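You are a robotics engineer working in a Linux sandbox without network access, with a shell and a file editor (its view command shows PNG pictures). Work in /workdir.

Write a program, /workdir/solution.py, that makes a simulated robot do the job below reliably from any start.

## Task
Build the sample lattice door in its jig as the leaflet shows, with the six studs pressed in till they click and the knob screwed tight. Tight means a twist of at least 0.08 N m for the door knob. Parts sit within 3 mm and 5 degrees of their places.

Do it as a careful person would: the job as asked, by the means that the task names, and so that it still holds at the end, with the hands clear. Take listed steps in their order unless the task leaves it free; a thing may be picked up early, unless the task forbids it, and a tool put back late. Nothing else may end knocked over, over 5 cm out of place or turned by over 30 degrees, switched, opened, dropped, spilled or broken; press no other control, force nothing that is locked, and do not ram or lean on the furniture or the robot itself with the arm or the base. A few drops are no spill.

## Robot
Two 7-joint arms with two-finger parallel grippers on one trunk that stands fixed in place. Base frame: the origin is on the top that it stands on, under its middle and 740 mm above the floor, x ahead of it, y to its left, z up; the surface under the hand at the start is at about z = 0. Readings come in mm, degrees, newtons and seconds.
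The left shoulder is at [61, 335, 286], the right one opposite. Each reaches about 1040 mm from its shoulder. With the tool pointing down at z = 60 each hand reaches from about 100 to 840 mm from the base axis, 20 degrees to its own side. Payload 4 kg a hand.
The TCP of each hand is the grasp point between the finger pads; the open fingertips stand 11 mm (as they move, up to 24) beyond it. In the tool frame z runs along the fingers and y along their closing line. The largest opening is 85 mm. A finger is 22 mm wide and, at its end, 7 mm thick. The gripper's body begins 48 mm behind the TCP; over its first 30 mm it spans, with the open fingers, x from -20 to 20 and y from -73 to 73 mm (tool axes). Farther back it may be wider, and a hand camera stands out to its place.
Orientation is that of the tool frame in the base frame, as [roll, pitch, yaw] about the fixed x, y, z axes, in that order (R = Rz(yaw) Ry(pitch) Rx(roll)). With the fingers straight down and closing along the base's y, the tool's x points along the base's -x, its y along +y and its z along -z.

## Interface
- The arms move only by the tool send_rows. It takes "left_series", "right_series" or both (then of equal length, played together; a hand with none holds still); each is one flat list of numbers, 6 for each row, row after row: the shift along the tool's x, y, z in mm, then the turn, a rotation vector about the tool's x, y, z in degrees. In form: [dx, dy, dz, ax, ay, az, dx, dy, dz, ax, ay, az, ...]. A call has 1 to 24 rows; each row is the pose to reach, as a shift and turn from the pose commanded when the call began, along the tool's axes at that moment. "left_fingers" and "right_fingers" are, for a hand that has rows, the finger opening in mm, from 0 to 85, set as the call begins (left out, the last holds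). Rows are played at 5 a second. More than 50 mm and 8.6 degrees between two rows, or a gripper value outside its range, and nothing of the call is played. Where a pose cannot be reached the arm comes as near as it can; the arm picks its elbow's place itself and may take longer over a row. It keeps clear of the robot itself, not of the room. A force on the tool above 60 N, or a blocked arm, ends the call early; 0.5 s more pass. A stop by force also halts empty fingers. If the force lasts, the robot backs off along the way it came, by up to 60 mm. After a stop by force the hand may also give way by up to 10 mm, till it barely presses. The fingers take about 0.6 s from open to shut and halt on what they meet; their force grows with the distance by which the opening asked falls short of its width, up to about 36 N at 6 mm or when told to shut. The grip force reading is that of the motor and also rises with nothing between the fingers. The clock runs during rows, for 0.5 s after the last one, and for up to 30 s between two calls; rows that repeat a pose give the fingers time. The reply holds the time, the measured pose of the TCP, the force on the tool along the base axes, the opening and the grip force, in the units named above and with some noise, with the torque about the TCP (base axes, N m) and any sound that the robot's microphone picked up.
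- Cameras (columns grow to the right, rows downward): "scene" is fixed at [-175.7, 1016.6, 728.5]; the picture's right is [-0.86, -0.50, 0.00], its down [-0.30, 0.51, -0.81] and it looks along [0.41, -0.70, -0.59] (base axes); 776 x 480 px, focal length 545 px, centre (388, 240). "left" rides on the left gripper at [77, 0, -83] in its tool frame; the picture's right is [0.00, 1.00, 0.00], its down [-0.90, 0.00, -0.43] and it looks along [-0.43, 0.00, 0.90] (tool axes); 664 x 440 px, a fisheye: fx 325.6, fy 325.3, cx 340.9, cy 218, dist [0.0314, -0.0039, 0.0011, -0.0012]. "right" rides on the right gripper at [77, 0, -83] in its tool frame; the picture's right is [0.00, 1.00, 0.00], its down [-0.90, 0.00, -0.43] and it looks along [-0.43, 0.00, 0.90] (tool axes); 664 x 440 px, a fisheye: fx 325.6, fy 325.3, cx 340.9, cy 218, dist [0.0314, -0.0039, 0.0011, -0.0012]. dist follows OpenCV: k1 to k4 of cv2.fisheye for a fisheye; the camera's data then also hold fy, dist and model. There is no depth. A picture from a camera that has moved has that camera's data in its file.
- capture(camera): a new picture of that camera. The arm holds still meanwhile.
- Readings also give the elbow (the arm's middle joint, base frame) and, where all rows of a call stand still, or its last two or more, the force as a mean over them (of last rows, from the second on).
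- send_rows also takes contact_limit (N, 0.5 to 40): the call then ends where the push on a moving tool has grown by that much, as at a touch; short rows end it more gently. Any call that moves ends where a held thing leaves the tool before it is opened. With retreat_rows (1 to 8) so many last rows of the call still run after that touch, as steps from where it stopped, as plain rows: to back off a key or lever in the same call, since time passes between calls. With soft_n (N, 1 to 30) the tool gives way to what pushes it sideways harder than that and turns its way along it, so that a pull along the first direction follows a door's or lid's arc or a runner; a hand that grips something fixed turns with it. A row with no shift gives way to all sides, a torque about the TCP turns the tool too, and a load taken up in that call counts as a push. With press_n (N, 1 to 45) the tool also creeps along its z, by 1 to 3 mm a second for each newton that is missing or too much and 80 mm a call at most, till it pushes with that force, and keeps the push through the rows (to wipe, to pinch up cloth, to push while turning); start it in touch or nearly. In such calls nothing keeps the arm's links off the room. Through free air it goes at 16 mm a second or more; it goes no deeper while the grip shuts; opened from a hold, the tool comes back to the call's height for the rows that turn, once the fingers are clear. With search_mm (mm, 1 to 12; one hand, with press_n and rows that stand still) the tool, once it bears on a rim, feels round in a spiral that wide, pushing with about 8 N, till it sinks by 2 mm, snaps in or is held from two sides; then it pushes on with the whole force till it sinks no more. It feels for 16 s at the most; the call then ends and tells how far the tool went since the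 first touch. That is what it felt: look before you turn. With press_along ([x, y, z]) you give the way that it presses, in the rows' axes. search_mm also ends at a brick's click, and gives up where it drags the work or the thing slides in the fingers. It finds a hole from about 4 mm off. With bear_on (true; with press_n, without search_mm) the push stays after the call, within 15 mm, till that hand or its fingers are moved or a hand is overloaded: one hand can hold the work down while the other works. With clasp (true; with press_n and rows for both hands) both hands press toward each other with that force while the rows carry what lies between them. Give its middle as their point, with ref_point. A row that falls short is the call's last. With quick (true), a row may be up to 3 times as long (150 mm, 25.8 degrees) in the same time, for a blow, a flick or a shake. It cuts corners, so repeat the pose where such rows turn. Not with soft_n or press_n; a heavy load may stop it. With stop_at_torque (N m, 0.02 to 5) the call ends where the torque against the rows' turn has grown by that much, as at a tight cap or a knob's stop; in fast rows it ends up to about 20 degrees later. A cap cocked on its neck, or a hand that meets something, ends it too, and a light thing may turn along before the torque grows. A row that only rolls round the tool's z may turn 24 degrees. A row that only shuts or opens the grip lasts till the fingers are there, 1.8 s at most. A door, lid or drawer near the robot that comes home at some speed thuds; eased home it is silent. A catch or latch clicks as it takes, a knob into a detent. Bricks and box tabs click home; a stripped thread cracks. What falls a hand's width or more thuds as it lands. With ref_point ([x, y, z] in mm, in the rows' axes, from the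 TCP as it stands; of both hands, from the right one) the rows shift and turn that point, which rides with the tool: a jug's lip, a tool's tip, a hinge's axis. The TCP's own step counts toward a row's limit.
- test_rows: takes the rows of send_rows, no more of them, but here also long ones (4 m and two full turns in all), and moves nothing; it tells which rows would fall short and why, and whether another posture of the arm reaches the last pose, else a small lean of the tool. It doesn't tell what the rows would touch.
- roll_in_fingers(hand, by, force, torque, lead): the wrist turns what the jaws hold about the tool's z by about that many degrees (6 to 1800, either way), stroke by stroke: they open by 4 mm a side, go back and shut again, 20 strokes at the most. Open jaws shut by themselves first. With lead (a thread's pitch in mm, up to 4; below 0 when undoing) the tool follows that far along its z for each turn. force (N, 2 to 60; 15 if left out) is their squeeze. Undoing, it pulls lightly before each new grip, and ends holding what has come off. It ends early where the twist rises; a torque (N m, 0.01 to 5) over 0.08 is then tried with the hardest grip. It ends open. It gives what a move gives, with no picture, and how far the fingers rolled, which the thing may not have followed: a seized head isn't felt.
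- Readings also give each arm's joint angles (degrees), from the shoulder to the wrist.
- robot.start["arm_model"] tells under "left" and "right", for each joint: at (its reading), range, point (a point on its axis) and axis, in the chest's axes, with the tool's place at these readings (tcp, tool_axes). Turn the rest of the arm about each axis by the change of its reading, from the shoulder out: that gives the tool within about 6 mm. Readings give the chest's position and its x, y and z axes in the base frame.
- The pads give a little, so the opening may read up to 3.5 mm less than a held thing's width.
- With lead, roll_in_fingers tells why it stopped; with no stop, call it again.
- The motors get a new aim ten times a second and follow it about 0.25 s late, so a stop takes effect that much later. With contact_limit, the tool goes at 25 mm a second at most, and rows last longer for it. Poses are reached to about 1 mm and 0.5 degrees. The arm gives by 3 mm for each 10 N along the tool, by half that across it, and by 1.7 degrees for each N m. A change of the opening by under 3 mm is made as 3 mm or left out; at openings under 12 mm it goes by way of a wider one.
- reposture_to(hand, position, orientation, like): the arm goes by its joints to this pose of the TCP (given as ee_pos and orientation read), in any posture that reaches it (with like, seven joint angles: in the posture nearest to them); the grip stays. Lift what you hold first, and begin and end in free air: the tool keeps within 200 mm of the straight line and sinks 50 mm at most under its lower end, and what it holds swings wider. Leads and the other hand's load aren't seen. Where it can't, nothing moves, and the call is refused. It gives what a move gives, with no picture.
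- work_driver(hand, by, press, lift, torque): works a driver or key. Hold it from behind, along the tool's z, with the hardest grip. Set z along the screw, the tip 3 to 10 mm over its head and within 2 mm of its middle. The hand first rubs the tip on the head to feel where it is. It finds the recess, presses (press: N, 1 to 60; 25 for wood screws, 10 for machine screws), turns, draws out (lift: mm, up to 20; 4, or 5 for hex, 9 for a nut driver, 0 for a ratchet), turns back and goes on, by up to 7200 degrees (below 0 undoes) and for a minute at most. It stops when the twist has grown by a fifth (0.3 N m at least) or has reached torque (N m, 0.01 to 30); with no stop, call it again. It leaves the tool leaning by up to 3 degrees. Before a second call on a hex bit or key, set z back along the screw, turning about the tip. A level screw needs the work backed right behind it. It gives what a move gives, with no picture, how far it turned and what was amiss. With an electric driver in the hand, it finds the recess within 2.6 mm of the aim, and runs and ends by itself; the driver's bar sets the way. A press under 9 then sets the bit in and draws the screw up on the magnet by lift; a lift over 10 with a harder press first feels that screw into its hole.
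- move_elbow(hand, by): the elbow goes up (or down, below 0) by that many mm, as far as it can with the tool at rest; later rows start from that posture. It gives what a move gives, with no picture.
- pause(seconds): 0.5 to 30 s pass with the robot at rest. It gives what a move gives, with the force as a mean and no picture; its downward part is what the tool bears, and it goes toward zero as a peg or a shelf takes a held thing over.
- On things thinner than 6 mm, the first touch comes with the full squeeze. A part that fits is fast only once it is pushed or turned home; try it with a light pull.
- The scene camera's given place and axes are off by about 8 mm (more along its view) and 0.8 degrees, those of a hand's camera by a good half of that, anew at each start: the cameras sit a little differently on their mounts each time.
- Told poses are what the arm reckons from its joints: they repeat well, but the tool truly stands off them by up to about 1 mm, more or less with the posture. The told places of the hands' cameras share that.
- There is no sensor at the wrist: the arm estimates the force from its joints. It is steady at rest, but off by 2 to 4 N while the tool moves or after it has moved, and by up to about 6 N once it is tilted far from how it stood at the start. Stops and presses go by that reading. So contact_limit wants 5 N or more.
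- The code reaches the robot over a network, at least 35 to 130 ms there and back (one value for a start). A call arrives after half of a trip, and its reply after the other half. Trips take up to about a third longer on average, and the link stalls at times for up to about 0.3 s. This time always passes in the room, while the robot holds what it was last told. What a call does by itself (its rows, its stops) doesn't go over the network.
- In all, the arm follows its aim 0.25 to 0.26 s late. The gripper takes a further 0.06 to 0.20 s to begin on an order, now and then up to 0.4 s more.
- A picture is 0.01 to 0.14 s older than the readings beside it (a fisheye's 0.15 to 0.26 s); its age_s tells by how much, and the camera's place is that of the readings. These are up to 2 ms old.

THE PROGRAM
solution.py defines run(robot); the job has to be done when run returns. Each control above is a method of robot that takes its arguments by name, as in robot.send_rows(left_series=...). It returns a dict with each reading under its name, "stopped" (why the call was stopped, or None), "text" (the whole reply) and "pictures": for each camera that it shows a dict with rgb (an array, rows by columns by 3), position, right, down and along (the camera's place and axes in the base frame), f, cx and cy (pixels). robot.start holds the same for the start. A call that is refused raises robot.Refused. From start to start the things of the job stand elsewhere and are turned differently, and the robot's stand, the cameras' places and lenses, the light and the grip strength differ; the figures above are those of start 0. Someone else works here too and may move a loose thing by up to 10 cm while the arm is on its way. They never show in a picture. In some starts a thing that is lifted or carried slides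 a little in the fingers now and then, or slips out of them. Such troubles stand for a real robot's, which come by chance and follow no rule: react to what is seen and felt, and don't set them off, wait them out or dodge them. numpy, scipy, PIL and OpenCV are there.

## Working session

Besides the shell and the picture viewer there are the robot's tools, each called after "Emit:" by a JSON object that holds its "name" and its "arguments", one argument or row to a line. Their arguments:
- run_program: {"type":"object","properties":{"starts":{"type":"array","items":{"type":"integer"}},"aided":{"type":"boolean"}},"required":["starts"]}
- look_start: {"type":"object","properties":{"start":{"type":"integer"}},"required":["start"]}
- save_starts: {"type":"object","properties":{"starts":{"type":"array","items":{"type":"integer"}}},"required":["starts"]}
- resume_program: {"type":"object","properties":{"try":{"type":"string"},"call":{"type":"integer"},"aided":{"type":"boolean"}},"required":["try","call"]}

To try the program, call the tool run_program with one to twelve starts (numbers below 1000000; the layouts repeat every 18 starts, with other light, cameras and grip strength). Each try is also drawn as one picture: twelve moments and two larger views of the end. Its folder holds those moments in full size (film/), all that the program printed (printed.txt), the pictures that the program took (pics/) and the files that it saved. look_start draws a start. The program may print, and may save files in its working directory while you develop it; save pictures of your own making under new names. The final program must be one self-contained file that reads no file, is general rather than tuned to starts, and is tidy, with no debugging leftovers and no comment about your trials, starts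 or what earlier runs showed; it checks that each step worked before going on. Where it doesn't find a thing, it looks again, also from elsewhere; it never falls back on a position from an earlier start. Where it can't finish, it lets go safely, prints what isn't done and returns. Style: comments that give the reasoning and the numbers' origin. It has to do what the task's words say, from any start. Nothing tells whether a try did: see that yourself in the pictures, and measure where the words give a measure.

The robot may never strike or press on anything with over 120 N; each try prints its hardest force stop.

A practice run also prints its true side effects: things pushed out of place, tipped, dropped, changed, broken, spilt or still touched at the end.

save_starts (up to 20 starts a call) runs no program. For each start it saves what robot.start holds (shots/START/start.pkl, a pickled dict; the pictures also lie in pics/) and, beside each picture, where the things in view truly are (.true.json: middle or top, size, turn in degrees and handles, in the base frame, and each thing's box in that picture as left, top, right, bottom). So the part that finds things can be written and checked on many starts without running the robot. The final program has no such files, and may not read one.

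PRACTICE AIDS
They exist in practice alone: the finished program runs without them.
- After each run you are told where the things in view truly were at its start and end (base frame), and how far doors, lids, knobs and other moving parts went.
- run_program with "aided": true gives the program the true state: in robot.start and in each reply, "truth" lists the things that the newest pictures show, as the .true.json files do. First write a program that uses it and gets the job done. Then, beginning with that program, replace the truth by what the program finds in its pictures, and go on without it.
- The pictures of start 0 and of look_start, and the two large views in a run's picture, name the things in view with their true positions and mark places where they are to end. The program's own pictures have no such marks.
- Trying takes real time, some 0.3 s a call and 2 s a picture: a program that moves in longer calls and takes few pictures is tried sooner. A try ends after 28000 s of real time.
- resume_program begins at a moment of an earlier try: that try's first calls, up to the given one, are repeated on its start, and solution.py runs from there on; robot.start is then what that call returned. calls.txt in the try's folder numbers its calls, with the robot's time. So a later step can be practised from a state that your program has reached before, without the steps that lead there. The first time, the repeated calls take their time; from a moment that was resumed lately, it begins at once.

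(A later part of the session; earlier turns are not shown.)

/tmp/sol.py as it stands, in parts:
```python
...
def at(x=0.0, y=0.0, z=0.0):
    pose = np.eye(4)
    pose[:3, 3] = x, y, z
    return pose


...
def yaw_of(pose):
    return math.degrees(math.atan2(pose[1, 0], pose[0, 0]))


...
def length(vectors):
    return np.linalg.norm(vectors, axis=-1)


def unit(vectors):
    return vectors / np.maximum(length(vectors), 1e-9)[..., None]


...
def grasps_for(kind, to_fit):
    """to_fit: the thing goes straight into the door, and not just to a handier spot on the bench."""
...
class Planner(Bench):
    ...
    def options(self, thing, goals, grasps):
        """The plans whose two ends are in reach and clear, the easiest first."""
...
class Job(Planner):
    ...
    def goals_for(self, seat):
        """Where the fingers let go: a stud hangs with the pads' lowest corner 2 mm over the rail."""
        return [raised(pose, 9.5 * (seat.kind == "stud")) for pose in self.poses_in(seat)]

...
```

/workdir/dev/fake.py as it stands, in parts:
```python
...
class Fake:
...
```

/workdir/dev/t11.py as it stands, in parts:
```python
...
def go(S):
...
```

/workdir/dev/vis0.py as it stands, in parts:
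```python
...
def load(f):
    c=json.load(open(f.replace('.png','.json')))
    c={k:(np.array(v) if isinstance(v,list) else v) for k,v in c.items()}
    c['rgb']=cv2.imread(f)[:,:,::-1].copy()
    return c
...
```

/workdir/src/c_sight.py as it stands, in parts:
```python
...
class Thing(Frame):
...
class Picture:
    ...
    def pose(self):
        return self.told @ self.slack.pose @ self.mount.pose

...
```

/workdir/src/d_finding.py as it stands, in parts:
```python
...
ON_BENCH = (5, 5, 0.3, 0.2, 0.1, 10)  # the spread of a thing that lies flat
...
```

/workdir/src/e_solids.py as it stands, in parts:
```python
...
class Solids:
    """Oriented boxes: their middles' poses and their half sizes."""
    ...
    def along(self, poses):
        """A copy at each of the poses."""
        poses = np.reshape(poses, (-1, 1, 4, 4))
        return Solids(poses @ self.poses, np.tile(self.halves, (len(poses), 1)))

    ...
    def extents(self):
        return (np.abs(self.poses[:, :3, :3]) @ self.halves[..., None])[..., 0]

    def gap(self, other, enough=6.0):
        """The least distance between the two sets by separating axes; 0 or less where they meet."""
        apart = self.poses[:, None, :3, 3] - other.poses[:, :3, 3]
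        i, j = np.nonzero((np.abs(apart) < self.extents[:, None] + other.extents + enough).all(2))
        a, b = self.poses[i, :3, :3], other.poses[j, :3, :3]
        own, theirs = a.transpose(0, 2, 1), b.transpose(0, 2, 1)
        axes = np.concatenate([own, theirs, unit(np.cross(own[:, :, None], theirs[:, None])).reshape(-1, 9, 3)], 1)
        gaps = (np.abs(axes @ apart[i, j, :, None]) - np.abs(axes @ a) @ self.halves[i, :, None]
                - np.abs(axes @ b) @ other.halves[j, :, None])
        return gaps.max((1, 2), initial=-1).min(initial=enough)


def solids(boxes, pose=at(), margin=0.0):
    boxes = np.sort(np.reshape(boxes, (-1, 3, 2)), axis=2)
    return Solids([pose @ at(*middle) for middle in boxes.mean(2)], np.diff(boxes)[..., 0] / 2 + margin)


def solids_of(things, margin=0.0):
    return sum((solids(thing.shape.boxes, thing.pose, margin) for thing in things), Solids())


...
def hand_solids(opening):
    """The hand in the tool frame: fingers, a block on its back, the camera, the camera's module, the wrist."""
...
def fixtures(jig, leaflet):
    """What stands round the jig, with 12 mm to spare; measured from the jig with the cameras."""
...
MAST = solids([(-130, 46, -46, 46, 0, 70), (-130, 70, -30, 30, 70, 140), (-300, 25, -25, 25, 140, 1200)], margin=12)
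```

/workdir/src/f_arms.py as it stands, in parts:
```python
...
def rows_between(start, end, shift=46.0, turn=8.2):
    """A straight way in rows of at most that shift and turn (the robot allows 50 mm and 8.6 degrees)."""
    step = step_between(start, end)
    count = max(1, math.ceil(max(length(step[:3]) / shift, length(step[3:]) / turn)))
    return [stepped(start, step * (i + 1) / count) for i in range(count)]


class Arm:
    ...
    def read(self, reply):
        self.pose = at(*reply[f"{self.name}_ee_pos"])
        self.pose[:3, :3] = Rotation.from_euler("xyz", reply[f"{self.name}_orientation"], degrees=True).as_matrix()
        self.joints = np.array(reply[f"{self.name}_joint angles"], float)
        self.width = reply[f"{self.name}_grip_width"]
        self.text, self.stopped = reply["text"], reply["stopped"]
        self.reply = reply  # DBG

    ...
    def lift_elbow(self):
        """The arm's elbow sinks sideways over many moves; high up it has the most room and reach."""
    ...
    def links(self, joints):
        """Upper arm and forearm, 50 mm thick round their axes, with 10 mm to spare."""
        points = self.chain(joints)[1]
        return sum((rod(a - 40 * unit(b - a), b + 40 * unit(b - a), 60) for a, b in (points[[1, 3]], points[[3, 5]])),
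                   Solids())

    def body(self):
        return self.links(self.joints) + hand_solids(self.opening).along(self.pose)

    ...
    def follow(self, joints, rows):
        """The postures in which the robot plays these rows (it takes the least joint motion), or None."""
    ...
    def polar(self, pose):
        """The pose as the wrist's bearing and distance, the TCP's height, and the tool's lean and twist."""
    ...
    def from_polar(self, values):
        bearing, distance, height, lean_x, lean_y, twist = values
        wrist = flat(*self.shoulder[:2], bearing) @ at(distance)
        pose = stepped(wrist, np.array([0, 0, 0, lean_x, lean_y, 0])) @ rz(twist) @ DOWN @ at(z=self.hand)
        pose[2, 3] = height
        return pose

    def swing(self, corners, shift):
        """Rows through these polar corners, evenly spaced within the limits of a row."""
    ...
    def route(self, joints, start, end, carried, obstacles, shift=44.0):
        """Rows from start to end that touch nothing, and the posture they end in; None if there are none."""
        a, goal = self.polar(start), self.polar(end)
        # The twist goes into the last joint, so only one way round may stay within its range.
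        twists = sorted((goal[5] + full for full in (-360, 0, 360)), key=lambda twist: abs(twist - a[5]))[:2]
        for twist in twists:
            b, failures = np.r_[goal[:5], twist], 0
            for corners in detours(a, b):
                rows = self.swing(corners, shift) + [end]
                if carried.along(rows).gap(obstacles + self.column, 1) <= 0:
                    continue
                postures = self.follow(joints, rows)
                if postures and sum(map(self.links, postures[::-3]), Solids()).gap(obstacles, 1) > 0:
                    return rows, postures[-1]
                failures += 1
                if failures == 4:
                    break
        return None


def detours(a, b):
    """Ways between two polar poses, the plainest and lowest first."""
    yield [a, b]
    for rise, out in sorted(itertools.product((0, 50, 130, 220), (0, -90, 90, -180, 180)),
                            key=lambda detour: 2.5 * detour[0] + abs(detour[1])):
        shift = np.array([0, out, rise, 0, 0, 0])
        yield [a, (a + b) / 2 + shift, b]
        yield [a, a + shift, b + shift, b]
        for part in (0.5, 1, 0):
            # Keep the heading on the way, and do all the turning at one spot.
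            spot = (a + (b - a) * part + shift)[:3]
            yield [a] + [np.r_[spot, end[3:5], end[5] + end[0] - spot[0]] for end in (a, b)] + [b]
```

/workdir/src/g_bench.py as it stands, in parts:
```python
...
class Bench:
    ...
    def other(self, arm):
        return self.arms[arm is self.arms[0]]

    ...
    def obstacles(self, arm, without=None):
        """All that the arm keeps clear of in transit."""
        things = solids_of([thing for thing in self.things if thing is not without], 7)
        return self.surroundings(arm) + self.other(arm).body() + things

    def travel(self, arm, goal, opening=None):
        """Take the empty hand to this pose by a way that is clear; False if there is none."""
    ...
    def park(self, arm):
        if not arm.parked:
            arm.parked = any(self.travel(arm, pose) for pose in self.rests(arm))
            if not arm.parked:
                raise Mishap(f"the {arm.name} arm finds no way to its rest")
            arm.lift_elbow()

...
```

```bash
cd /workdir; cat src/i_job.py; cat dev/t11.py dev/fake.py dev/dbg.py dev/build.py dev/lib.py
```

```text
# ---------------------------------------------------------------------------
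# The job
# ---------------------------------------------------------------------------

class Seat:
    """A part's place in the door's frame.  depth: how far it sinks between other things on its way there."""

    def __init__(self, kind, pose, depth, turns=(0,)):
        self.kind, self.pose, self.depth, self.turns = kind, pose, depth, turns
        self.thing = None


def leaflet_steps():
    """The seats, step by step as the leaflet numbers them (its step 1 is the jig itself)."""
    either, any_way = (0, 180), range(0, 360, 15)
    return [
        [Seat("hinge stile", at(y=STILE_Y), 4), Seat("lock stile", at(y=-STILE_Y), 4)],
        [Seat(kind, flat(x, 0, 90), 10) for kind, x in zip(("kick rail", "lock rail", "head rail"), RAIL_X)],
        [Seat("stud", at(x, y, FRAME_TOP), STUD_SHANK, any_way) for y in (STILE_Y, -STILE_Y) for x in RAIL_X],
        [Seat("muntin", at(PANEL_X, 0, LAP_FLOOR), 10, either)],
        [Seat("panel", at(PANEL_X, y, LAP_FLOOR), 12, either) for y in (32.5, -32.5)],
        [Seat("long bar", at(LATTICE_X, y, LAP_FLOOR), 10, either) for y in BAR_Y],
        [Seat("short bar", flat(x, 0, 90, LAP_FLOOR), 12, either) for x in BAR_X],
        [Seat("knob", at(PIN_X, PIN_Y - STILE_Y, FRAME_TOP), PIN_TOP - FRAME_TOP, range(0, 360, 30))],
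    ]


IN_HAND = (4, 0.5, 3, 0.5, 3, 0.7)  # the pads fix a thing across them; along them it may slide and tip


class Job(Planner):
    def __init__(self, robot):
        super().__init__(robot)
        self.steps = leaflet_steps()
        self.held = None  # the plan whose thing is in the fingers

    def poses_in(self, seat):
        upright = inverse(STUD_AXIS) if seat.kind == "stud" else at()
        return [self.door @ seat.pose @ rz(turn) @ upright for turn in seat.turns]

    def goals_for(self, seat):
        """Where the fingers let go: a stud hangs with the pads' lowest corner 2 mm over the rail."""
        return [raised(pose, 9.5 * (seat.kind == "stud")) for pose in self.poses_in(seat)]

    # --- Looking closely

    def align(self, picture, *hiding):
        """Correct the camera's place by the jig and the door, so that things are measured against the door."""
        picture.slack.expect(at(), (1.5, 1.5, 1.5, 0.3, 0.3, 0.3))
        door = [self.jig] + [thing for thing in self.fitted if isinstance(thing.shape, Blocks)]
        refine([picture], door, [picture.slack], self.things + list(hiding), (6, 4, 3, 2, 2))
        trace("aligned", step_between(at(), picture.slack.pose).round(2).tolist())  # DBG

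    def inspect(self, thing, picture, kinds):
        """Measure a loose thing and its neighbours anew, for someone may have moved them.  False if it is gone."""
        self.take_stock([picture])
        if thing not in self.loose:
            return False
        for other in sorted(self.loose, key=lambda other: other is thing):
            if other is thing or solids_of([other]).gap(solids_of([thing]), 40) < 40:
                rest = [entry for entry in self.things if entry is not other]
                seen, quality = identify([picture], FAMILY_OF[other.kind], other.pose, rest,
                                         kinds if other is thing else [other.kind])
                trace("inspected", seen.kind, step_between(other.pose, seen.pose), quality)  # DBG
                if quality > SURE and (other is thing or seen.pose[:3, 0] @ other.pose[:3, 0] > 0):
                    other.kind = seen.kind
                    other.expect(seen.pose, ON_BENCH)
        if quality <= SURE:
            self.loose.remove(thing)
        return quality > SURE

    def measure_held(self, plan):
        """The held thing's pose against the door, from one picture that shows them both."""
        arm, thing = plan.arm, plan.thing
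        picture = arm.picture()
        thing.expect(arm.pose @ plan.in_hand, IN_HAND)
        self.align(picture, thing)
        tool = picture.told @ picture.slack.pose @ inverse(arm.camera)
        thing.expect(tool @ plan.in_hand, IN_HAND)
        search([picture], thing, (), (7, 0, 6, 0, 6, 0))
        refine([picture], [thing], [thing], (), (3, 2, 2))
        quality, _ = agreement([picture], thing, ())
        trace("in hand", step_between(inverse(plan.grasp.pose), inverse(tool) @ thing.pose).round(2).tolist(), quality)  # DBG
        if quality < 0.25:
            thing.pose = thing.expected
        plan.in_hand = inverse(tool) @ thing.pose
        return thing.pose

    def misfit(self, thing, picture):
        """How far the worst corner of a thing that was let go lies from its seat, and how well it is seen."""
        self.align(picture, thing)
        seen = Thing(thing.kind, thing.pose, (1.5, 1.5, 3, 1, 2, 1))
        search([picture], seen, self.things, (2, 2, 6, 0, 4, 0))
        refine([picture], [seen], [seen], self.things, (3, 2, 2))
        quality, _ = agreement([picture], seen, self.things)
        error = length(seen.corners - thing.corners).max()
        trace("misfit", thing.kind, step_between(thing.pose, seen.pose).round(2).tolist(), error, quality)  # DBG
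        return error, quality, seen

    # --- Taking and carrying

    def choose(self, seats):
        """The easiest plan that brings a loose thing to one of these seats; its seat is None for a detour."""
        options = []
        for thing in self.loose:
            seat = next((seat for seat in seats if seat.kind == thing.kind), None)
            seat = seat or next((seat for seat in seats if seat.kind in FAMILY_OF[thing.kind].kinds), None)
            if seat:
                thing.kind = seat.kind
                options.append((self.options(thing, self.goals_for(seat), grasps_for(thing.kind, True)), thing, seat))
        options.sort(key=lambda entry: entry[0][0][0] if entry[0] else math.inf)
        for plans, thing, seat in options:
            plan = self.first_passable(plans)
            if plan:
                return plan, seat
        for _, thing, seat in options:
            plan = self.plan_by_way_of_bench(thing, self.goals_for(seat))
            if plan:
                return plan, None
        raise Mishap(f"no arm can take a {seats[0].kind} to its place" if options else f"no {seats[0].kind} is to be seen")

    def pick(self, plan):
        arm, thing = plan.arm, plan.thing
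        arm.arrive(raised(plan.pick, 22), 20, opening=plan.opening)
        arm.move(plan.pick, 5, contact_limit=7)
        if arm.pose[2, 3] > plan.pick[2, 3] + 2:
            raise Mishap(f"the fingers met something on their way down to the {thing.kind}")
        arm.set_fingers(0)
        if abs(arm.width - plan.grasp.width) > 3.5:
            arm.set_fingers(plan.opening)
            raise Mishap(f"the fingers did not close on the {thing.kind} as they should")
        plan.in_hand = inverse(arm.pose) @ thing.pose
        plan.in_hand = inverse(plan.grasp.pose) if plan.arm is None else plan.in_hand
        self.loose.remove(thing)
        self.held = plan
        self.carry(rows_between(arm.aim, plan.over_pick, 15))

    def carry(self, rows):
        self.held.arm.glide(rows)
        if abs(self.held.arm.width - self.held.grasp.width) > 4.5:
            raise Mishap(f"the {self.held.thing.kind} is no longer held")

    def carry_over(self, plan):
        arm = plan.arm
        # Gently, so that a part that slips out of the fingers does not tumble far.
        route = arm.route(arm.joints, arm.aim, plan.over_place, plan.carried, self.obstacles(arm), 32)
        if not route:
            raise Mishap(f"there is no way for the {plan.thing.kind}")
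        self.carry(route[0])

    def let_go(self, plan, spare=6):
        arm = plan.arm
        arm.set_fingers(plan.grasp.width + spare)
        self.held = None
        arm.glide(rows_between(arm.aim, raised(arm.aim, 16), 6))
        arm.glide(rows_between(arm.aim, plan.over_place, 25), opening=50)

    def lay_down(self, plan):
        arm = plan.arm
        arm.move(raised(plan.place, 14), 20)
        arm.move(raised(plan.place, -2), 3, contact_limit=5)
        self.let_go(plan, 8)
        plan.thing.expect(plan.goal, ON_BENCH)
        self.loose.append(plan.thing)

    # --- Fitting

    def line_up(self, plan, clear):
        """Bring the held thing to that height over its goal, by sight.  Gives the aim that puts it at the goal."""
        arm = plan.arm
        for final in (False, False, True):
            seen = self.measure_held(plan)
            change = step_between(seen, raised(plan.goal, clear))
            aim = plan.goal @ inverse(seen) @ arm.aim
            plan.level = (plan.goal @ inverse(seen) @ arm.pose)[2, 3]
            self.carry(rows_between(arm.aim, raised(aim, clear), 12))
            if length(change[:3]) < 1.2 and length(change[3:]) < 1:
                break
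        return aim

    def wiggle(self, plan, reach, force):
        """Press lightly and go round in a widening spiral, so that the part drops in as it passes its place."""
        start, rows = plan.arm.aim, []
        for i in range(24):
            radius, angle = reach * min(1, (i + 3) / 12) * (i < 22), i * 2 * math.pi / 7
            sway = flat(radius * math.cos(angle), radius * math.sin(angle), radius / 4 * math.sin(i * 1.4))
            rows.append(at(*plan.goal[:3, 3]) @ sway @ at(*-plan.goal[:3, 3]) @ start)
        plan.arm.press(force, rows)

    def insert(self, plan, seat):
        """Lower a wooden part into its laps or pockets, which leave it about 0.4 mm all round."""
        arm = plan.arm
        for attempt in range(4):
            aim = self.line_up(plan, seat.depth + 5)
            arm.move(raised(aim, -2), 2.5, contact_limit=5)
            trace("lowered", arm.pose[2, 3] - plan.level)  # DBG
            if arm.pose[2, 3] > plan.level + 1:
                self.wiggle(plan, 1.5 + attempt / 2, 6)
                trace("wiggled", arm.pose[2, 3] - plan.level)  # DBG
            if arm.pose[2, 3] < plan.level + 1.5:
                return self.let_go(plan, 4.5)
            self.carry(rows_between(arm.aim, raised(arm.aim, seat.depth + 6), 6))
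        raise Mishap(f"the {seat.kind} does not go into its place")

    def insert_stud(self, plan):
        """The stud's point leads it in from 1.5 mm off; failing that, try round about."""
        arm = plan.arm
        for shift in ((0, 0), (0, 0), (1.5, 0), (-1.5, 0), (0, 1.5), (0, -1.5)):
            aim = at(*shift) @ self.line_up(plan, 14)
            arm.move(aim, 2.5, contact_limit=5)
            trace("stud lowered", arm.pose[2, 3] - plan.level)  # DBG
            if arm.pose[2, 3] < plan.level + 2.5:
                return self.let_go(plan, 10)
            self.carry(rows_between(arm.aim, raised(arm.aim, 9), 5))
        raise Mishap("the stud does not find its hole")

    def fit_next(self, seats):
        family = FAMILY_OF[seats[0].kind]
        if not any(thing.kind in family.kinds for thing in self.loose):
            self.seek([family], self.last_place)
        plan, seat = self.choose(seats)
        thing, self.last_place = plan.thing, plan.thing.place
        trace("PLAN", thing.kind, plan.arm.name, "seat" if seat else "detour", thing.place, plan.grasp.pose[:3, 3], plan.grasp.cost)  # DBG
        if not self.travel(plan.arm, plan.over_pick, 50):
            raise Mishap("the way is blocked")
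        if not self.inspect(thing, plan.arm.picture(), sorted({seat.kind for seat in seats})):
            raise Mishap(f"the {thing.kind} is not where it was")
        seen_from = plan.arm.aim
        plan, seat = self.choose(seats)
        if plan.thing is not thing:
            return
        if not self.travel(plan.arm, plan.over_pick):
            raise Mishap("the way is blocked")
        self.pick(plan)
        self.carry_over(plan)
        if not seat:
            return self.lay_down(plan)
        if seat.kind == "stud":
            self.insert_stud(plan)
        elif seat.kind == "knob":
            self.screw_on(plan, seat)
        else:
            self.insert(plan, seat)
        thing.expect(raised(plan.goal, -9.5 * (seat.kind == "stud")), (0,) * 6)
        error, quality, seen = self.misfit(thing, plan.arm.picture())
        seat.thing = thing
        self.fitted.append(thing)
        plan.arm.lift_elbow()

    # --- Studs and knob

    def upright_over(self, point, opening, tilts):
        """Bring an empty hand, as upright as it can be there, to 30 mm over its fingertips' touching the point."""
        options = []
        for arm, tilt, turn in itertools.product(self.arms, tilts, range(0, 360, 30)):
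            pose = at(*point) @ rz(turn) @ DOWN @ ry(tilt) @ at(z=-fingertip(opening))
            obstacles = MAST + self.room + arm.column + self.other(arm).column
            strain = self.strain(arm, pose, opening, obstacles, 1)
            if strain is not None:
                way = step_between(arm.pose, pose)
                options.append((strain + abs(tilt) + length(way[3:]) / 20 + 12 * (not self.other(arm).parked), arm, pose))
        for _, arm, pose in sorted(options, key=lambda option: option[0])[:10]:
            self.park(self.other(arm))
            if self.travel(arm, raised(pose, 30), opening):
                return arm, pose
        raise Mishap("no arm gets over the spot")

    def press_stud(self, seat):
        """Push the head down with the shut fingertips till it clicks; push fits take 5 to 45 N."""
        arm, pose = self.upright_over(apply(self.door @ seat.pose, (0, 0, STUD_HEAD)), 0, (0, 12, -12, 24, -24))
        arm.arrive(raised(pose, 10), 20, 1.2)
        arm.move(raised(pose, -3), 3, contact_limit=5)
        trace("stud top", arm.pose[2, 3] - pose[2, 3])  # DBG
        for force in (20, 32, 45):
            arm.press(force, [arm.aim] * 7)
            clicked = "heard" in arm.text
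            if clicked:
                break
        trace("stud pressed", arm.pose[2, 3] - pose[2, 3], force, clicked)  # DBG
        arm.glide(rows_between(arm.aim, raised(pose, 35), 15))
        return clicked

    def screw_on(self, plan, seat):
        arm = plan.arm
        aim = self.line_up(plan, seat.depth + 4)
        arm.move(aim, 2.5, contact_limit=5)
        trace("knob lowered", arm.pose[2, 3] - plan.level)  # DBG
        arm.press(5, [arm.aim] * 3)
        upright = arm.pose
        for _ in range(10):
            arm.read(self.robot.roll_in_fingers(hand=arm.name, by=360.0, force=15.0, torque=0.12, lead=1.0))
            arm.aim = arm.pose
            trace_move(arm, upright, {})  # DBG
            arm.picture()  # DBG
            if "stop" in arm.text.split("chest")[-1]:
                break
            arm.arrive(upright)
        self.let_go(plan, 12)

    # --- The whole

    def recover(self):
        """After a mishap: lay down what is still held, and raise the hands clear of the things."""
        plan = self.held
        if plan and abs(plan.arm.width - plan.grasp.width) > 4.5:
            self.held, self.last_place = None, plan.arm.pose[:3, 3] * (1, 1, 0)
            trace("DROPPED", plan.thing.kind, plan.arm.pose[:3, 3])  # DBG
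        for arm in self.arms:
            if arm.pose[2, 3] < 95:
                arm.move(raised(arm.aim, 100 - arm.pose[2, 3]), 12)
        if self.held:
            for spot in itertools.islice(self.free_spots(plan.thing, plan.arm.pose[:3, 3]), 60):
                aside = Plan(plan.arm, plan.thing, plan.grasp, plan.opening, spot)
                if plan.arm.ease(aside.place) > 5 and plan.arm.route(
                        plan.arm.joints, plan.arm.aim, aside.over_place, aside.carried, self.obstacles(plan.arm)):
                    self.carry_over(aside)
                    return self.lay_down(aside)

    def build(self):
        self.first_survey()
        dump(self)  # DBG
        self.last_place = self.jig.place
        for seats in self.steps:
            mishaps = 0
            while any(seat.thing is None for seat in seats):
                try:
                    self.fit_next([seat for seat in seats if seat.thing is None])
                except Mishap as mishap:
                    print("Trying again:", mishap)
                    trace("MISHAP", mishap)  # DBG
                    mishaps += 1
                    self.recover()
                    if mishaps > 4:
                        raise
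            if seats[0].kind == "stud":
                for seat in seats:
                    if not self.press_stud(seat):
                        print("A stud did not click")
        self.look(self.door[:3, 3], 220)
        for arm in self.arms:
            self.park(arm)


def run(robot):
    job = Job(robot)
    try:
        job.build()
        print("The door is built.")
    except Mishap as mishap:
        print("Not finished:", mishap)
# dry run of the planner on surveyed layouts
from fake import *
L=[]
sol.trace=lambda *a:L.append(' '.join(str(x) for x in a)); sol.trace_move=sol.dump=lambda *a:None
def go(S):
    st=pickle.load(open(glob.glob(f'../runs/01[23]_start{S}/state.pk')[0],'rb')); r=Fake(S); j=Job(r); t=time.time(); out=[]
    j.jig=Thing('jig',st['jig']); j.room=fixtures(st['jig'],st['leaflet']); j.loose=[Thing(k,T,ON_BENCH) for k,T in st['loose']]
    if S==5:
        b=[t for t in j.loose if t.kind=='short bar' and t.place[1]<0 or t.kind=='short bar' and t.place[1]>700]
        for x in b: x.pose=flat(-35,350,-69)
    w=j.arms*2
    while w:
        a=w.pop(0)
        if j.travel(a,a.from_polar((0,300,290,0,0,0))): w=[e for e in w if e is not a]; a.lift_elbow()
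    Arm.picture=lambda s:None; j.first_survey=lambda:None; j.inspect=lambda *a:True; j.misfit=lambda *a:(0,1,None); j.seek=lambda *a:None
    j.measure_held=lambda p:p.arm.pose@p.in_hand
    sf=Arm.set_fingers
    def pick(p,old=j.pick):
        v=p.grasp.pose; out.append('%s%s:%s%d/%d'%(p.thing.kind[:2],'*' if p.goal[2,3]<5 else '',p.arm.name[0],v[0,3]+v[0,2]*24,round(math.degrees(math.acos(-v[2,2])))))
        r.next=p.grasp.width; old(p)
    def send(old=r.send_rows,**k):
        for h in HANDS:
            if k.get(h+'_fingers')==0: k[h+'_fingers']=getattr(r,'next',0)
        o=old(**k); o['text']='heard: snap'; return o
    r.send_rows=send; j.pick=pick; j.screw_on=lambda p,s:j.let_go(p)
    def up(*a,old=j.upright_over):
        arm,T=old(*a); out.append('P%s%d'%(arm.name[0],round(math.degrees(math.acos(min(1,-T[2,2])))))); return arm,T
    j.upright_over=up
    try: j.build()
    except Mishap as e: out.append('FAIL '+str(e))
    print(S,round(r.now['clock']),'s',round(time.time()-t),'cpu',' '.join(out),flush=True)
for S in map(int,sys.argv[1:]): go(S)
# kinematic stand-in for the robot (no pictures, no contacts)
from lib import *
class Fake:
    def __init__(s,start):
        s.start=pickle.load(open(f'/workdir/shots/{start}/start.pkl','rb')); s.now=dict(s.start); s.arms={h:Arm(s,h) for h in HANDS}; s.rows=0; s.calls=0; s.worst=99
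    def put(s,h,T,q):
        s.now[h+'_ee_pos']=list(T[:3,3]); s.now[h+'_orientation']=list(Rotation.from_matrix(T[:3,:3]).as_euler('xyz',degrees=True)); s.now[h+'_joint angles']=list(q); s.arms[h].read(s.now)
    def send_rows(s,**k):
        h='left' if 'left_series' in k else 'right'; a=s.arms[h]; V=np.reshape(k[h+'_series'],(-1,6)); P=[stepped(a.pose,v) for v in V]
        for x,y in zip([a.pose]+P,P):
            d=step_between(x,y); assert length(d[:3])<50 and (length(d[3:])<8.6 or length(d[3:5])<.1),d
        lim=a.limits; a.limits=lim*0+(-999,999); Q=a.follow(a.joints,P); a.limits=lim; assert Q,'lost'
        s.worst=min(s.worst,min(np.minimum(q-lim[:,0],lim[:,1]-q).min() for q in Q))
        if h+'_fingers' in k: s.now[h+'_grip_width']=k[h+'_fingers']
        s.put(h,P[-1],Q[-1]); s.rows+=len(P); s.calls+=1; s.now['clock']+=len(P)*.2+.6; return dict(s.now)
    def move_elbow(s,hand,by):
        a=s.arms[hand]; q=a.joints
        for i in range(200):
            T,pts,ax=a.chain(q); J=np.hstack([np.cross(ax,T[:3,3]-pts)/1000,ax]).T; n=np.linalg.svd(J)[2][-1]
            z=[a.chain(q+sg*n*1.5)[1][3,2] for sg in (1,-1)]
            if max(z)<=pts[3,2]+.02: break
            lim=a.limits; a.limits=lim*0+(-999,999); q=a.follow(q+n*1.5*(1 if z[0]>z[1] else -1),[a.pose])[0]; a.limits=lim
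        s.put(hand,a.pose,q); s.now['clock']+=2.5; return dict(s.now)


# ---- development only ----
import pickle, time, traceback
np.set_printoptions(precision=1, suppress=True, linewidth=220)
_LOG = []
_ST = {"clock": 0.0, "n": 0}
def trace(*a):
    if not _LOG: _LOG.append(open("log.txt", "w"))
    print("%6.1f" % _ST["clock"], *[round(float(x), 2) if isinstance(x, (float, np.floating)) else x for x in a], file=_LOG[0], flush=True)
def _extra(text):
    return [l[:300] for l in text.split("\n") if l.strip() and not l.startswith(("clock", "left_", "right_", "chest", "left joints", "right joints", "stops so far"))]
def trace_move(arm, aim, options):
    r = arm.reply; _ST["clock"] = r["clock"]; d = arm.pose[:3, 3] - aim[:3, 3]
    o = {k[:7]: v for k, v in options.items() if k not in ("press_along", "ref_point")}
    trace("  .", arm.name[0], arm.pose[:3, 3], "d", d, round(length(step_between(aim, arm.pose)[3:]), 1), "F", np.array(r[arm.name + "_force"]), "w", arm.width, o or "", np.round(arm.joints).astype(int), _extra(arm.text) or "")
_PICS = []
def trace_picture(arm, picture):
    _ST["n"] += 1; picture.number = _ST["n"]; _PICS.append((arm.name, arm.width, arm.pose, arm.mount.pose)); trace("  picture", _ST["n"], arm.name)
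    pickle.dump(_PICS, open("pics.pk", "wb"))
def dump(bench, name="state.pk"):
    pickle.dump({"jig": bench.jig.pose, "leaflet": bench.leaflet, "loose": [(t.kind, t.pose) for t in bench.loose], "fitted": [(t.kind, t.pose) for t in bench.fitted], "mounts": [a.mount.pose for a in bench.arms]}, open(name, "wb"))
import glob,sys,re
src=''.join(open(f).read() for f in sorted(glob.glob('/workdir/src/[a-z]_*.py')))
if sys.argv[1:]==['final']: src=''.join(l for l in src.splitlines(True) if '# DBG' not in l)
else: src+=open('/workdir/dev/dbg.py').read()+''.join(open('/workdir/dev/'+f).read() for f in sys.argv[1:])
open('/workdir/solution.py','w').write(src); compile(src,'solution.py','exec'); print(len(src.splitlines()),'lines')
import sys,glob,json,pickle,time
import numpy as np, cv2
np.set_printoptions(precision=2,suppress=True,linewidth=190)
_src=''.join(open(f).read() for f in sorted(glob.glob('/workdir/src/[a-z]_*.py')))
open('/tmp/sol.py','w').write(_src+open('/workdir/dev/dbg.py').read()); sys.path.insert(0,'/tmp')
from sol import *
import sol
def data(f):
    c=json.load(open(f.replace('.png','.json'))); c['rgb']=cv2.imread(f)[:,:,::-1].copy(); return c
def save(n,im): cv2.imwrite('/workdir/pics/'+n,np.clip(im,0,255).astype(np.uint8)[:,:,::-1])
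def draw(p,things,sc=2,others=None,mask=True):
    im=cv2.resize(p.rgb,None,fx=sc,fy=sc,interpolation=cv2.INTER_CUBIC)
    if mask:
        cs,_=cv2.findContours(cv2.resize(p.usable,None,fx=sc,fy=sc,interpolation=cv2.INTER_NEAREST),cv2.RETR_LIST,cv2.CHAIN_APPROX_SIMPLE); cv2.drawContours(im,cs,-1,(255,0,255),1)
    for t in things:
        e=Edges(p,t,things if others is None else others)
        for u in e.pixels: cv2.circle(im,(int(((u[0]+.5)*sc-.5)*4),int(((u[1]+.5)*sc-.5)*4)),3,(0,0,255),-1,cv2.LINE_AA,2)
    return im
def crop(p,t,half=45,sc=3,others=()):
    u=p.project(t.pose[:3,3]); im=cv2.copyMakeBorder(draw(p,[t],sc,others),*[half*sc]*4,cv2.BORDER_CONSTANT)
    x,y=np.clip(u,0,np.array(p.rgb.shape[1::-1])-1).astype(int)*sc; return im[y:y+2*half*sc,x:x+2*half*sc]
def tile(ims,n):
    ims=list(ims); ims+=[np.zeros_like(ims[0])]*(-len(ims)%n); return np.vstack([np.hstack(ims[i:i+n]) for i in range(0,len(ims),n)])
```

View /workdir/start0/pics/000_scene.png

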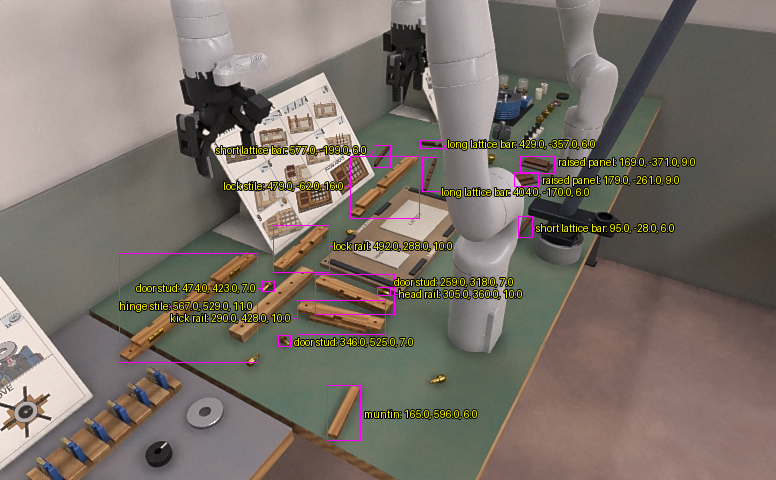

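```bash
cd /workdir/dev; cat > t11b.py <<'E'
import sys,signal,cProfile,pstats
src=open('t11.py').read().rsplit('for S in',1)[0]
exec(src)
def h(*a): raise KeyboardInterrupt
signal.signal(signal.SIGALRM,h); signal.alarm(int(sys.argv[2]))
pr=cProfile.Profile(); pr.enable()
try: go(int(sys.argv[1]))
except KeyboardInterrupt: import traceback; print(''.join(traceback.format_exc().splitlines(True)[-30:]))
pr.disable(); print(len(L)); print('\n'.join(l for l in L if not l.startswith(('elbow','lowered')))[-3000:])
pstats.Stats(pr).sort_stats('cumtime').print_stats(22)
E
timeout 100 python3 t11b.py 0 60 2>&1 | cut -c1-200
```

```text
    ~~~~~~~~~~~~~^^^^^^^^^^^^^^^^^^^^^^^^^^^^^^^^^^^^^^^^^^^^^^^^
  File "/tmp/sol.py", line 1554, in fit_next
    plan, seat = self.choose(seats)
                 ~~~~~~~~~~~^^^^^^^
  File "/tmp/sol.py", line 1450, in choose
    plan = self.plan_by_way_of_bench(thing, self.goals_for(seat))
  File "/tmp/sol.py", line 1326, in plan_by_way_of_bench
    plan, tried = self.first_passable(there, 4), tried + 1
                  ~~~~~~~~~~~~~~~~~~~^^^^^^^^^^
  File "/tmp/sol.py", line 1302, in first_passable
    return next((plan for _, plan in options[:tries] if self.passable(plan)), None)
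  File "/tmp/sol.py", line 1302, in <genexpr>
    return next((plan for _, plan in options[:tries] if self.passable(plan)), None)
                                                        ~~~~~~~~~~~~~^^^^^^
  File "/tmp/sol.py", line 1297, in passable
    over = down and arm.route(there[1], plan.over_pick, plan.over_place, plan.carried, self.obstacles(arm, plan.thing))
                    ~~~~~~~~~^^^^^^^^^^^^^^^^^^^^^^^^^^^^^^^^^^^^^^^^^^^^^^^^^^^^^^^^^^^^^^^^^^^^^^^^^^^^^^^^^^^^^^^^^^
  File "/tmp/sol.py", line 978, in route
    if carried.along(rows).gap(obstacles + self.column, 1) <= 0:
       ~~~~~~~~~~~~~~~~~~~~~~~^^^^^^^^^^^^^^^^^^^^^^^^^^^^
  File "/tmp/sol.py", line 729, in gap
    i, j = np.nonzero((np.abs(apart) < self.extents[:, None] + other.extents + enough).all(2))
                      ~~~~~~~~~~~~~~~~~~~~~~~~~~~~~~~~~~~~~~~~~~~~~~~~~~~~~~~~~~~~~~~~~~~~^^^
    def _all(a, axis=None, dtype=None, out=None, keepdims=False, *, where=True):
    
  File "/workdir/dev/t11b.py", line 4, in h
    def h(*a): raise KeyboardInterrupt
               ^^^^^^^^^^^^^^^^^^^^^^^
KeyboardInterrupt

2
PLAN lock stile right seat [479.2 -61.4  -0.1] [-0.  -0.  32.4] 0.0
         15443520 function calls (15443316 primitive calls) in 60.006 seconds

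   Ordered by: cumulative time
   List reduced from 487 to 22 due to restriction <22>

   ncalls  tottime  percall  cumtime  percall filename:lineno(function)
        2    0.001    0.001   62.307   31.154 /tmp/sol.py:1550(fit_next)
       19    0.001    0.000   60.344    3.176 /tmp/sol.py:1291(passable)
        1    0.000    0.000   60.001   60.001 /tmp/sol.py:1652(build)
        3    0.000    0.000   59.520   19.840 /tmp/sol.py:1435(choose)
        4    0.000    0.000   57.801   14.450 /tmp/sol.py:1301(first_passable)
        1    0.000    0.000   57.178   57.178 /tmp/sol.py:1316(plan_by_way_of_bench)
      142    0.000    0.000   56.588    0.399 {built-in method builtins.next}
        6    0.000    0.000   56.587    9.431 /tmp/sol.py:1302(<genexpr>)
       45    1.065    0.024   56.511    1.256 /tmp/sol.py:969(route)
     6731   23.486    0.003   38.367    0.006 /tmp/sol.py:726(gap)
     3264    1.011    0.000   19.724    0.006 /tmp/sol.py:959(swing)
   171272    2.221    0.000   10.409    0.000 /tmp/sol.py:952(from_polar)
   286420    8.374    0.000    8.374    0.000 {method 'reduce' of 'numpy.ufunc' objects}
    46473    1.892    0.000    7.857    0.000 /tmp/sol.py:65(step_between)
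     6731    0.034    0.000    7.445    0.001 {method 'all' of 'numpy.ndarray' objects}
   171583    2.359    0.000    3.040    0.000 /tmp/sol.py:71(stepped)
   712738    0.911    0.000    2.994    0.000 /tmp/sol.py:16(at)
   172717    0.484    0.000    2.439    0.000 /tmp/sol.py:42(flat)
   345877    0.171    0.000    2.348    0.000 /tmp/sol.py:38(rz)
```

```bash
cd /workdir/dev; cat > t12.py <<'E'
from fake import *
sol.trace=sol.trace_move=sol.dump=lambda *a:None
def setup(S):
    st=pickle.load(open(glob.glob(f'../runs/01[23]_start{S}/state.pk')[0],'rb')); r=Fake(S); j=Job(r)
    j.jig=Thing('jig',st['jig']); j.room=fixtures(st['jig'],st['leaflet']); j.loose=[Thing(k,T,ON_BENCH) for k,T in st['loose']]; j.leaflet=st['leaflet']
    w=j.arms*2
    while w:
        a=w.pop(0)
        if j.travel(a,a.from_polar((0,300,290,0,0,0))): w=[e for e in w if e is not a]; a.lift_elbow()
    return j
if __name__=='__main__':
    j=setup(0); t=[t for t in j.loose if t.kind=='hinge stile'][0]; seat=j.steps[0][0]; print(t.place,yaw_of(t.pose),j.leaflet[:3,3])
    O=j.options(t,j.goals_for(seat),grasps_for(t.kind,True)); print(len(O))
    for c,p in O[:6]:
        print(round(c),p.arm.name,p.grasp.pose[:3,3],p.grasp.cost)
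        for T in (p.over_pick,p.over_place):
            C=p.carried.along(T); print('   ',[round(C.gap(Solids([P],[h]),20),1) for P,h in zip(j.room.poses,j.room.halves)],C.gap(solids_of([x for x in j.things if x is not t],7),20),C.gap(MAST,20),C.gap(p.arm.column,20))
E
python3 t12.py
```

```text
[569.8 530.9   0.1] 91.61503594660185 [534.7 120.9   0.1]
53
37 left [-0.  -0.  32.4] 0.0
    [np.float64(10.6), np.float64(20.0), np.float64(-1.0), np.float64(20.0), np.float64(20.0), np.float64(20.0), np.float64(20.0), np.float64(12.8), np.float64(20.0)] 20.0 20.0 20.0
    [np.float64(20.0), np.float64(20.0), np.float64(20.0), np.float64(20.0), np.float64(20.0), np.float64(20.0), np.float64(20.0), np.float64(20.0), np.float64(20.0)] 20.0 20.0 20.0
37 left [ 0.   0.  32.4] 0.0
    [np.float64(10.6), np.float64(20.0), np.float64(-1.0), np.float64(20.0), np.float64(20.0), np.float64(20.0), np.float64(20.0), np.float64(12.8), np.float64(20.0)] 20.0 20.0 20.0
    [np.float64(20.0), np.float64(20.0), np.float64(20.0), np.float64(20.0), np.float64(20.0), np.float64(20.0), np.float64(20.0), np.float64(20.0), np.float64(20.0)] 20.0 20.0 20.0
42 left [-15.   -0.   32.4] 5.0
    [np.float64(10.6), np.float64(20.0), np.float64(-1.0), np.float64(20.0), np.float64(20.0), np.float64(20.0), np.float64(20.0), np.float64(12.8), np.float64(20.0)] 20.0 20.0 20.0
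    [np.float64(20.0), np.float64(20.0), np.float64(20.0), np.float64(20.0), np.float64(20.0), np.float64(20.0), np.float64(20.0), np.float64(20.0), np.float64(20.0)] 20.0 20.0 20.0
42 left [-15.    0.   32.4] 5.0
    [np.float64(10.6), np.float64(20.0), np.float64(-1.0), np.float64(20.0), np.float64(20.0), np.float64(20.0), np.float64(20.0), np.float64(12.8), np.float64(20.0)] 20.0 20.0 20.0
    [np.float64(20.0), np.float64(20.0), np.float64(20.0), np.float64(20.0), np.float64(20.0), np.float64(20.0), np.float64(20.0), np.float64(20.0), np.float64(20.0)] 20.0 20.0 20.0
42 left [ 4.2 -0.  33.9] 5.0
    [np.float64(10.6), np.float64(20.0), np.float64(-1.0), np.float64(20.0), np.float64(20.0), np.float64(20.0), np.float64(20.0), np.float64(12.8), np.float64(20.0)] 20.0 20.0 20.0
    [np.float64(20.0), np.float64(20.0), np.float64(20.0), np.float64(20.0), np.float64(20.0), np.float64(20.0), np.float64(20.0), np.float64(20.0), np.float64(20.0)] 20.0 20.0 20.0
42 left [ 4.2  0.  33.9] 5.0
    [np.float64(10.6), np.float64(20.0), np.float64(-1.0), np.float64(20.0), np.float64(20.0), np.float64(20.0), np.float64(20.0), np.float64(12.8), np.float64(20.0)] 20.0 20.0 20.0
    [np.float64(20.0), np.float64(20.0), np.float64(20.0), np.float64(20.0), np.float64(20.0), np.float64(20.0), np.float64(20.0), np.float64(20.0), np.float64(20.0)] 20.0 20.0 20.0
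```

```bash
cd /workdir; python3 - <<'E'
s=open('src/e_solids.py').read()
a=s.index("    def gap(self, other"); b=s.index("def solids(boxes")
s=s[:a]+'''    def gaps(self, other, enough=6.0):
        """For each of the other's boxes its distance by separating axes; below 0 where they overlap."""
        middles, theirs = self.poses[:, :3, 3], other.poses[:, :3, 3]
        low, high = (middles - self.extents).min(0, initial=np.inf), (middles + self.extents).max(0, initial=-np.inf)
        near = np.flatnonzero(((theirs + other.extents + enough > low) & (theirs - other.extents - enough < high)).all(1))
        i, j = np.nonzero((np.abs(middles[:, None] - theirs[near])
                           < self.extents[:, None] + other.extents[near] + enough).all(2))
        j = near[j]
        a, b = self.poses[i, :3, :3], other.poses[j, :3, :3]
        rows_a, rows_b = a.transpose(0, 2, 1), b.transpose(0, 2, 1)
        crossed = np.cross(rows_a[:, :, None], rows_b[:, None]).reshape(-1, 9, 3)
        axes = unit(np.concatenate([rows_a, rows_b, crossed], 1))
        along = (np.abs(axes @ (middles[i] - theirs[j])[..., None]) - np.abs(axes @ a) @ self.halves[i, :, None]
                 - np.abs(axes @ b) @ other.halves[j, :, None])[..., 0]
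        gaps = np.full(len(theirs), float(enough))
        np.minimum.at(gaps, j, np.where(length(axes) > 0.5, along, -np.inf).max(1, initial=-np.inf))
        return gaps

    def gap(self, other, enough=6.0):
        return self.gaps(other, enough).min(initial=enough)


'''+s[b:]
open('src/e_solids.py','w').write(s)
s=open('src/f_arms.py').read()
a=s.index("        a, goal = self.polar(start)"); b=s.index("def detours")
s=s[:a]+'''        # Where it starts within the margin round a thing, it only has to get no nearer.
        everything = obstacles + self.column
        allowed, for_links = (np.minimum(0, body.gaps(others, 1) - 0.5) for body, others in (
            (carried.along(start), everything), (self.links(joints), obstacles)))
        if (carried.along(end).gaps(everything, 1) < allowed).any():
            return None
        a, goal = self.polar(start), self.polar(end)
        # The twist goes into the last joint, so only one way round may stay within its range.
        twists = sorted((goal[5] + full for full in (-360, 0, 360)), key=lambda twist: abs(twist - a[5]))[:2]
        for twist in twists:
            b, failures = np.r_[goal[:5], twist], 0
            for corners in detours(a, b):
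                rows = self.swing(corners, shift) + [end]
                if (carried.along(rows).gaps(everything, 1) < allowed).any():
                    continue
                postures = self.follow(joints, rows)
                if postures and (sum(map(self.links, postures[::-3]), Solids()).gaps(obstacles, 1) >= for_links).all():
                    return rows, postures[-1]
                failures += 1
                if failures == 4:
                    break
        return None


'''+s[b:]
open('src/f_arms.py','w').write(s)
E
cd dev; timeout 200 python3 t11b.py 0 150 2>&1 | cut -c1-900 | grep -v "^PLAN\|^stud\|numpy"
```

```text
    self.fit_next([seat for seat in seats if seat.thing is None])
    ~~~~~~~~~~~~~^^^^^^^^^^^^^^^^^^^^^^^^^^^^^^^^^^^^^^^^^^^^^^^^
  File "/tmp/sol.py", line 1570, in fit_next
    plan, seat = self.choose(seats)
                 ~~~~~~~~~~~^^^^^^^
  File "/tmp/sol.py", line 1466, in choose
    plan = self.plan_by_way_of_bench(thing, self.goals_for(seat))
  File "/tmp/sol.py", line 1342, in plan_by_way_of_bench
    plan, tried = self.first_passable(there, 4), tried + 1
                  ~~~~~~~~~~~~~~~~~~~^^^^^^^^^^
  File "/tmp/sol.py", line 1318, in first_passable
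    return next((plan for _, plan in options[:tries] if self.passable(plan)), None)
  File "/tmp/sol.py", line 1318, in <genexpr>
    return next((plan for _, plan in options[:tries] if self.passable(plan)), None)
                                                        ~~~~~~~~~~~~~^^^^^^
  File "/tmp/sol.py", line 1311, in passable
    there = arm.route(arm.joints, arm.aim, plan.over_pick, hand_solids(max(arm.opening, 50)), self.obstacles(arm))
  File "/tmp/sol.py", line 996, in route
    postures = self.follow(joints, rows)
  File "/tmp/sol.py", line 941, in follow
    error = np.r_[(row - pose)[:3, 3] / 1000, Rotation.from_matrix((row @ inverse(pose))[:3, :3]).as_rotvec()]
                                              ~~~~~~~~~~~~~~~~~~~~^^^^^^^^^^^^^^^^^^^^^^^^^^^^^^^
  File "scipy/spatial/transform/_rotation.pyx", line 1151, in scipy.spatial.transform._rotation.Rotation.from_matrix
    if (dtype := getattr(y, "dtype", None)) is not None and dtype.kind != "m":
                 ~~~~~~~^^^^^^^^^^^^^^^^^^
  File "/workdir/dev/t11b.py", line 4, in h
    def h(*a): raise KeyboardInterrupt
               ^^^^^^^^^^^^^^^^^^^^^^^
KeyboardInterrupt

56
 530.9   0.1] [ 0.   0.  32.4] 0.0
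         83338617 function calls (83333577 primitive calls) in 150.009 seconds

   Ordered by: cumulative time
   List reduced from 503 to 22 due to restriction <22>

   ncalls  tottime  percall  cumtime  percall filename:lineno(function)
        1    0.000    0.000  150.000  150.000 <string>:5(go)
        1    0.001    0.001  149.755  149.755 /tmp/sol.py:1668(build)
       47    0.005    0.000  149.754    3.186 /tmp/sol.py:1566(fit_next)
       93    0.016    0.000  145.807    1.568 /tmp/sol.py:1451(choose)
      111    0.052    0.000  114.292    1.030 /tmp/sol.py:1332(plan_by_way_of_bench)
     2923    0.003    0.000   79.484    0.027 {built-in method builtins.next}
      598    0.003    0.000   79.483    0.133 /tmp/sol.py:1317(first_passable)
      690    0.005    0.000   79.480    0.115 /tmp/sol.py:1318(<genexpr>)
      403    0.018    0.000   79.474    0.197 /tmp/sol.py:1307(passable)
      597    0.125    0.000   77.511    0.130 /tmp/sol.py:979(route)
     1626    0.530    0.000   56.309    0.035 /tmp/sol.py:1282(options)
     2285    9.121    0.004   53.408    0.023 /tmp/sol.py:934(follow)
    83956    0.506    0.000   41.831    0.000 /tmp/sol.py:1271(strain)
    81462   12.005    0.000   31.641    0.000 /tmp/sol.py:726(gaps)
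    75822    0.222    0.000   27.358    0.000 /tmp/sol.py:744(gap)
     3168    0.874    0.000   16.838    0.005 /tmp/sol.py:969(swing)
   167912    3.750    0.000   14.662    0.000 /tmp/sol.py:922(ease)
   106694    9.487    0.000   14.168    0.000 /tmp/sol.py:902(chain)
    58505    2.813    0.000   10.971    0.000 /tmp/sol.py:65(step_between)
9205/4485    0.130    0.000   10.200    0.002 {built-in method builtins.sum}
```

```bash
cd /workdir/dev; cat > t13.py <<'E'
from t12 import *
j=setup(0); t=[t for t in j.loose if t.kind=='hinge stile'][0]; seat=j.steps[0][0]
O=j.options(t,j.goals_for(seat),grasps_for(t.kind,True)); print(len(O))
for c,p in O[:14]:
    arm=p.arm; j.park(j.other(arm))
    there = arm.route(arm.joints, arm.aim, p.over_pick, hand_solids(max(arm.opening, 50)), j.obstacles(arm))
    down = there and arm.follow(there[1], rows_between(p.over_pick, p.pick))
    over = down and arm.route(there[1], p.over_pick, p.over_place, p.carried, j.obstacles(arm, p.thing))
    down2 = over and arm.follow(over[1], rows_between(p.over_place, p.place))
    print(round(c),p.arm.name,p.grasp.pose[:3,3],round(yaw_of(p.pick)),bool(there),bool(down),bool(over),bool(down2),there and there[1].round(),arm.polar(p.over_pick),arm.polar(p.over_place))
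    if c==O[0][0]:
        a,b=arm.polar(p.over_pick),arm.polar(p.over_place); ev=j.obstacles(arm,p.thing)+arm.column
        al=np.minimum(0,p.carried.along(p.over_pick).gaps(ev,1)-.5); print(np.flatnonzero(al<0),al[al<0])
        for tw in (-360,0,360):
          if abs(b[5]+tw-a[5])<300:
            for cs in list(detours(a,b+[0,0,0,0,0,tw]))[:12]:
                rows=arm.swing(cs,44); g=p.carried.along(rows).gaps(ev,1); print('   ',tw,len(rows),np.flatnonzero(g<al),g[g<al],bool(arm.follow(there[1],rows)))
E
python3 t13.py
```

```text
53
37 left [-0.  -0.  32.4] -88 True True True True [-18.  45.   6.  82.  -5.  53. 114.] [  21.5  547.5   85.5   -0.    -0.1 -109.9] [-31.9 395.5  85.4   0.   -0.  122. ]
[10] [-35.]
    -360 24 [8] [-110.9] False
    -360 24 [8] [-110.9] False
    -360 24 [8] [-110.9] False
    -360 36 [8] [-113.3] False
    -360 36 [8] [-33.3] False
    -360 37 [ 8 11] [-29.7 -14.9] False
    -360 24 [8] [-50.9] False
    -360 30 [8] [-50.9] False
    -360 36 [8] [-51.3] False
    -360 40 [8] [-28.6] False
    -360 37 [8] [-7.8] False
    -360 24 [ 8 11] [-113.3  -64.9] False
    0 23 [8] [-96.6] True
    0 24 [8] [-96.1] True
    0 23 [8] [-96.6] True
    0 35 [8] [-113.3] True
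    0 35 [8] [-33.3] True
    0 36 [ 8 11] [-29.7 -15. ] True
    0 24 [8] [-82.7] True
    0 29 [8] [-62.8] True
    0 35 [8] [-51.3] True
    0 39 [8] [-28.6] True
    0 36 [8] [-7.8] True
    0 24 [ 8 11] [-113.3  -65.1] True
37 left [ 0.   0.  32.4] 92 True True True True [ -2.  48.  35.  83. -30.  58. -47.] [ 21.5 547.5  85.5  -0.   -0.1  70.1] [-31.9 395.5  85.4  -0.    0.  -58. ]
42 left [-15.   -0.   32.4] -88 True True True True [-17.  44.   6.  84.  -5.  52. 112.] [  20.   542.6   85.5   -0.    -0.1 -108.4] [-30.1 387.7  85.4   0.   -0.  120.1]
42 left [-15.    0.   32.4] 92 True True True True [ -1.  48.  35.  84. -30.  57. -48.] [ 20.  542.6  85.5  -0.   -0.1  71.6] [-30.1 387.7  85.4  -0.    0.  -59.9]
42 left [ 4.2 -0.  33.9] -88 True True True True [-25.  48.   4.  77. -14.  61. 124.] [  27.   569.9   87.    -9.1    4.2 -115.4] [-38.5 429.   86.9   7.8   6.2 128.6]
42 left [ 4.2  0.  33.9] 92 True True True True [ -9.  51.  34.  78. -37.  68. -40.] [ 27.  569.9  87.   -9.1   4.2  64.6] [-38.5 429.   86.9   7.8   6.2 -51.4]
44 left [-4.2 -0.  33.9] -88 True True True True [-11.  43.   8.  87.   5.  48. 102.] [  15.6  530.6   87.     9.7   -2.5 -104. ] [-24.3 368.   86.9  -9.1  -4.1 114.3]
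44 left [-4.2  0.  33.9] 92 True True True True [  5.  47.  37.  87. -22.  50. -57.] [ 15.6 530.6  87.    9.7  -2.5  76. ] [-24.3 368.   86.9  -9.1  -4.1 -65.7]
45 left [25.  -0.  32.4] -88 True True True True [-21.  46.   6.  80.  -5.  54. 116.] [  23.9  556.5   85.5   -0.    -0.1 -112.3] [-34.9 409.2  85.4   0.   -0.  124.9]
46 left [25.   0.  32.4] 92 True True True True [ -5.  49.  36.  81. -31.  59. -45.] [ 23.9 556.5  85.5  -0.   -0.1  67.7] [-34.9 409.2  85.4  -0.    0.  -55.1]
47 left [-10.8  -0.   33.9] -88 True True True True [-24.  47.   4.  79. -14.  60. 123.] [  25.6  563.6   87.    -9.1    4.  -114. ] [-36.9 419.8  86.9   8.    6.  127. ]
47 left [-10.8   0.   33.9] 92 True True True True [ -8.  50.  34.  79. -37.  67. -41.] [ 25.6 563.6  87.   -9.1   4.   66. ] [-36.9 419.8  86.9   8.    6.  -53. ]
47 left [ 8.3 -0.  34.7] -88 True True True True [-30.  52.   3.  71. -21.  70. 131.] [  31.9  596.2   87.8  -17.3   10.  -120.3] [-43.9 466.1  87.7  14.4  13.9 134. ]
48 left [-8.3 -0.  34.7] -88 True True True True [-3. 43. 11. 90. 17. 45. 88.] [  9.6 519.9  87.8  19.8  -2.9 -98. ] [-15.8 348.7  87.7 -19.2  -5.5 105.8]
```

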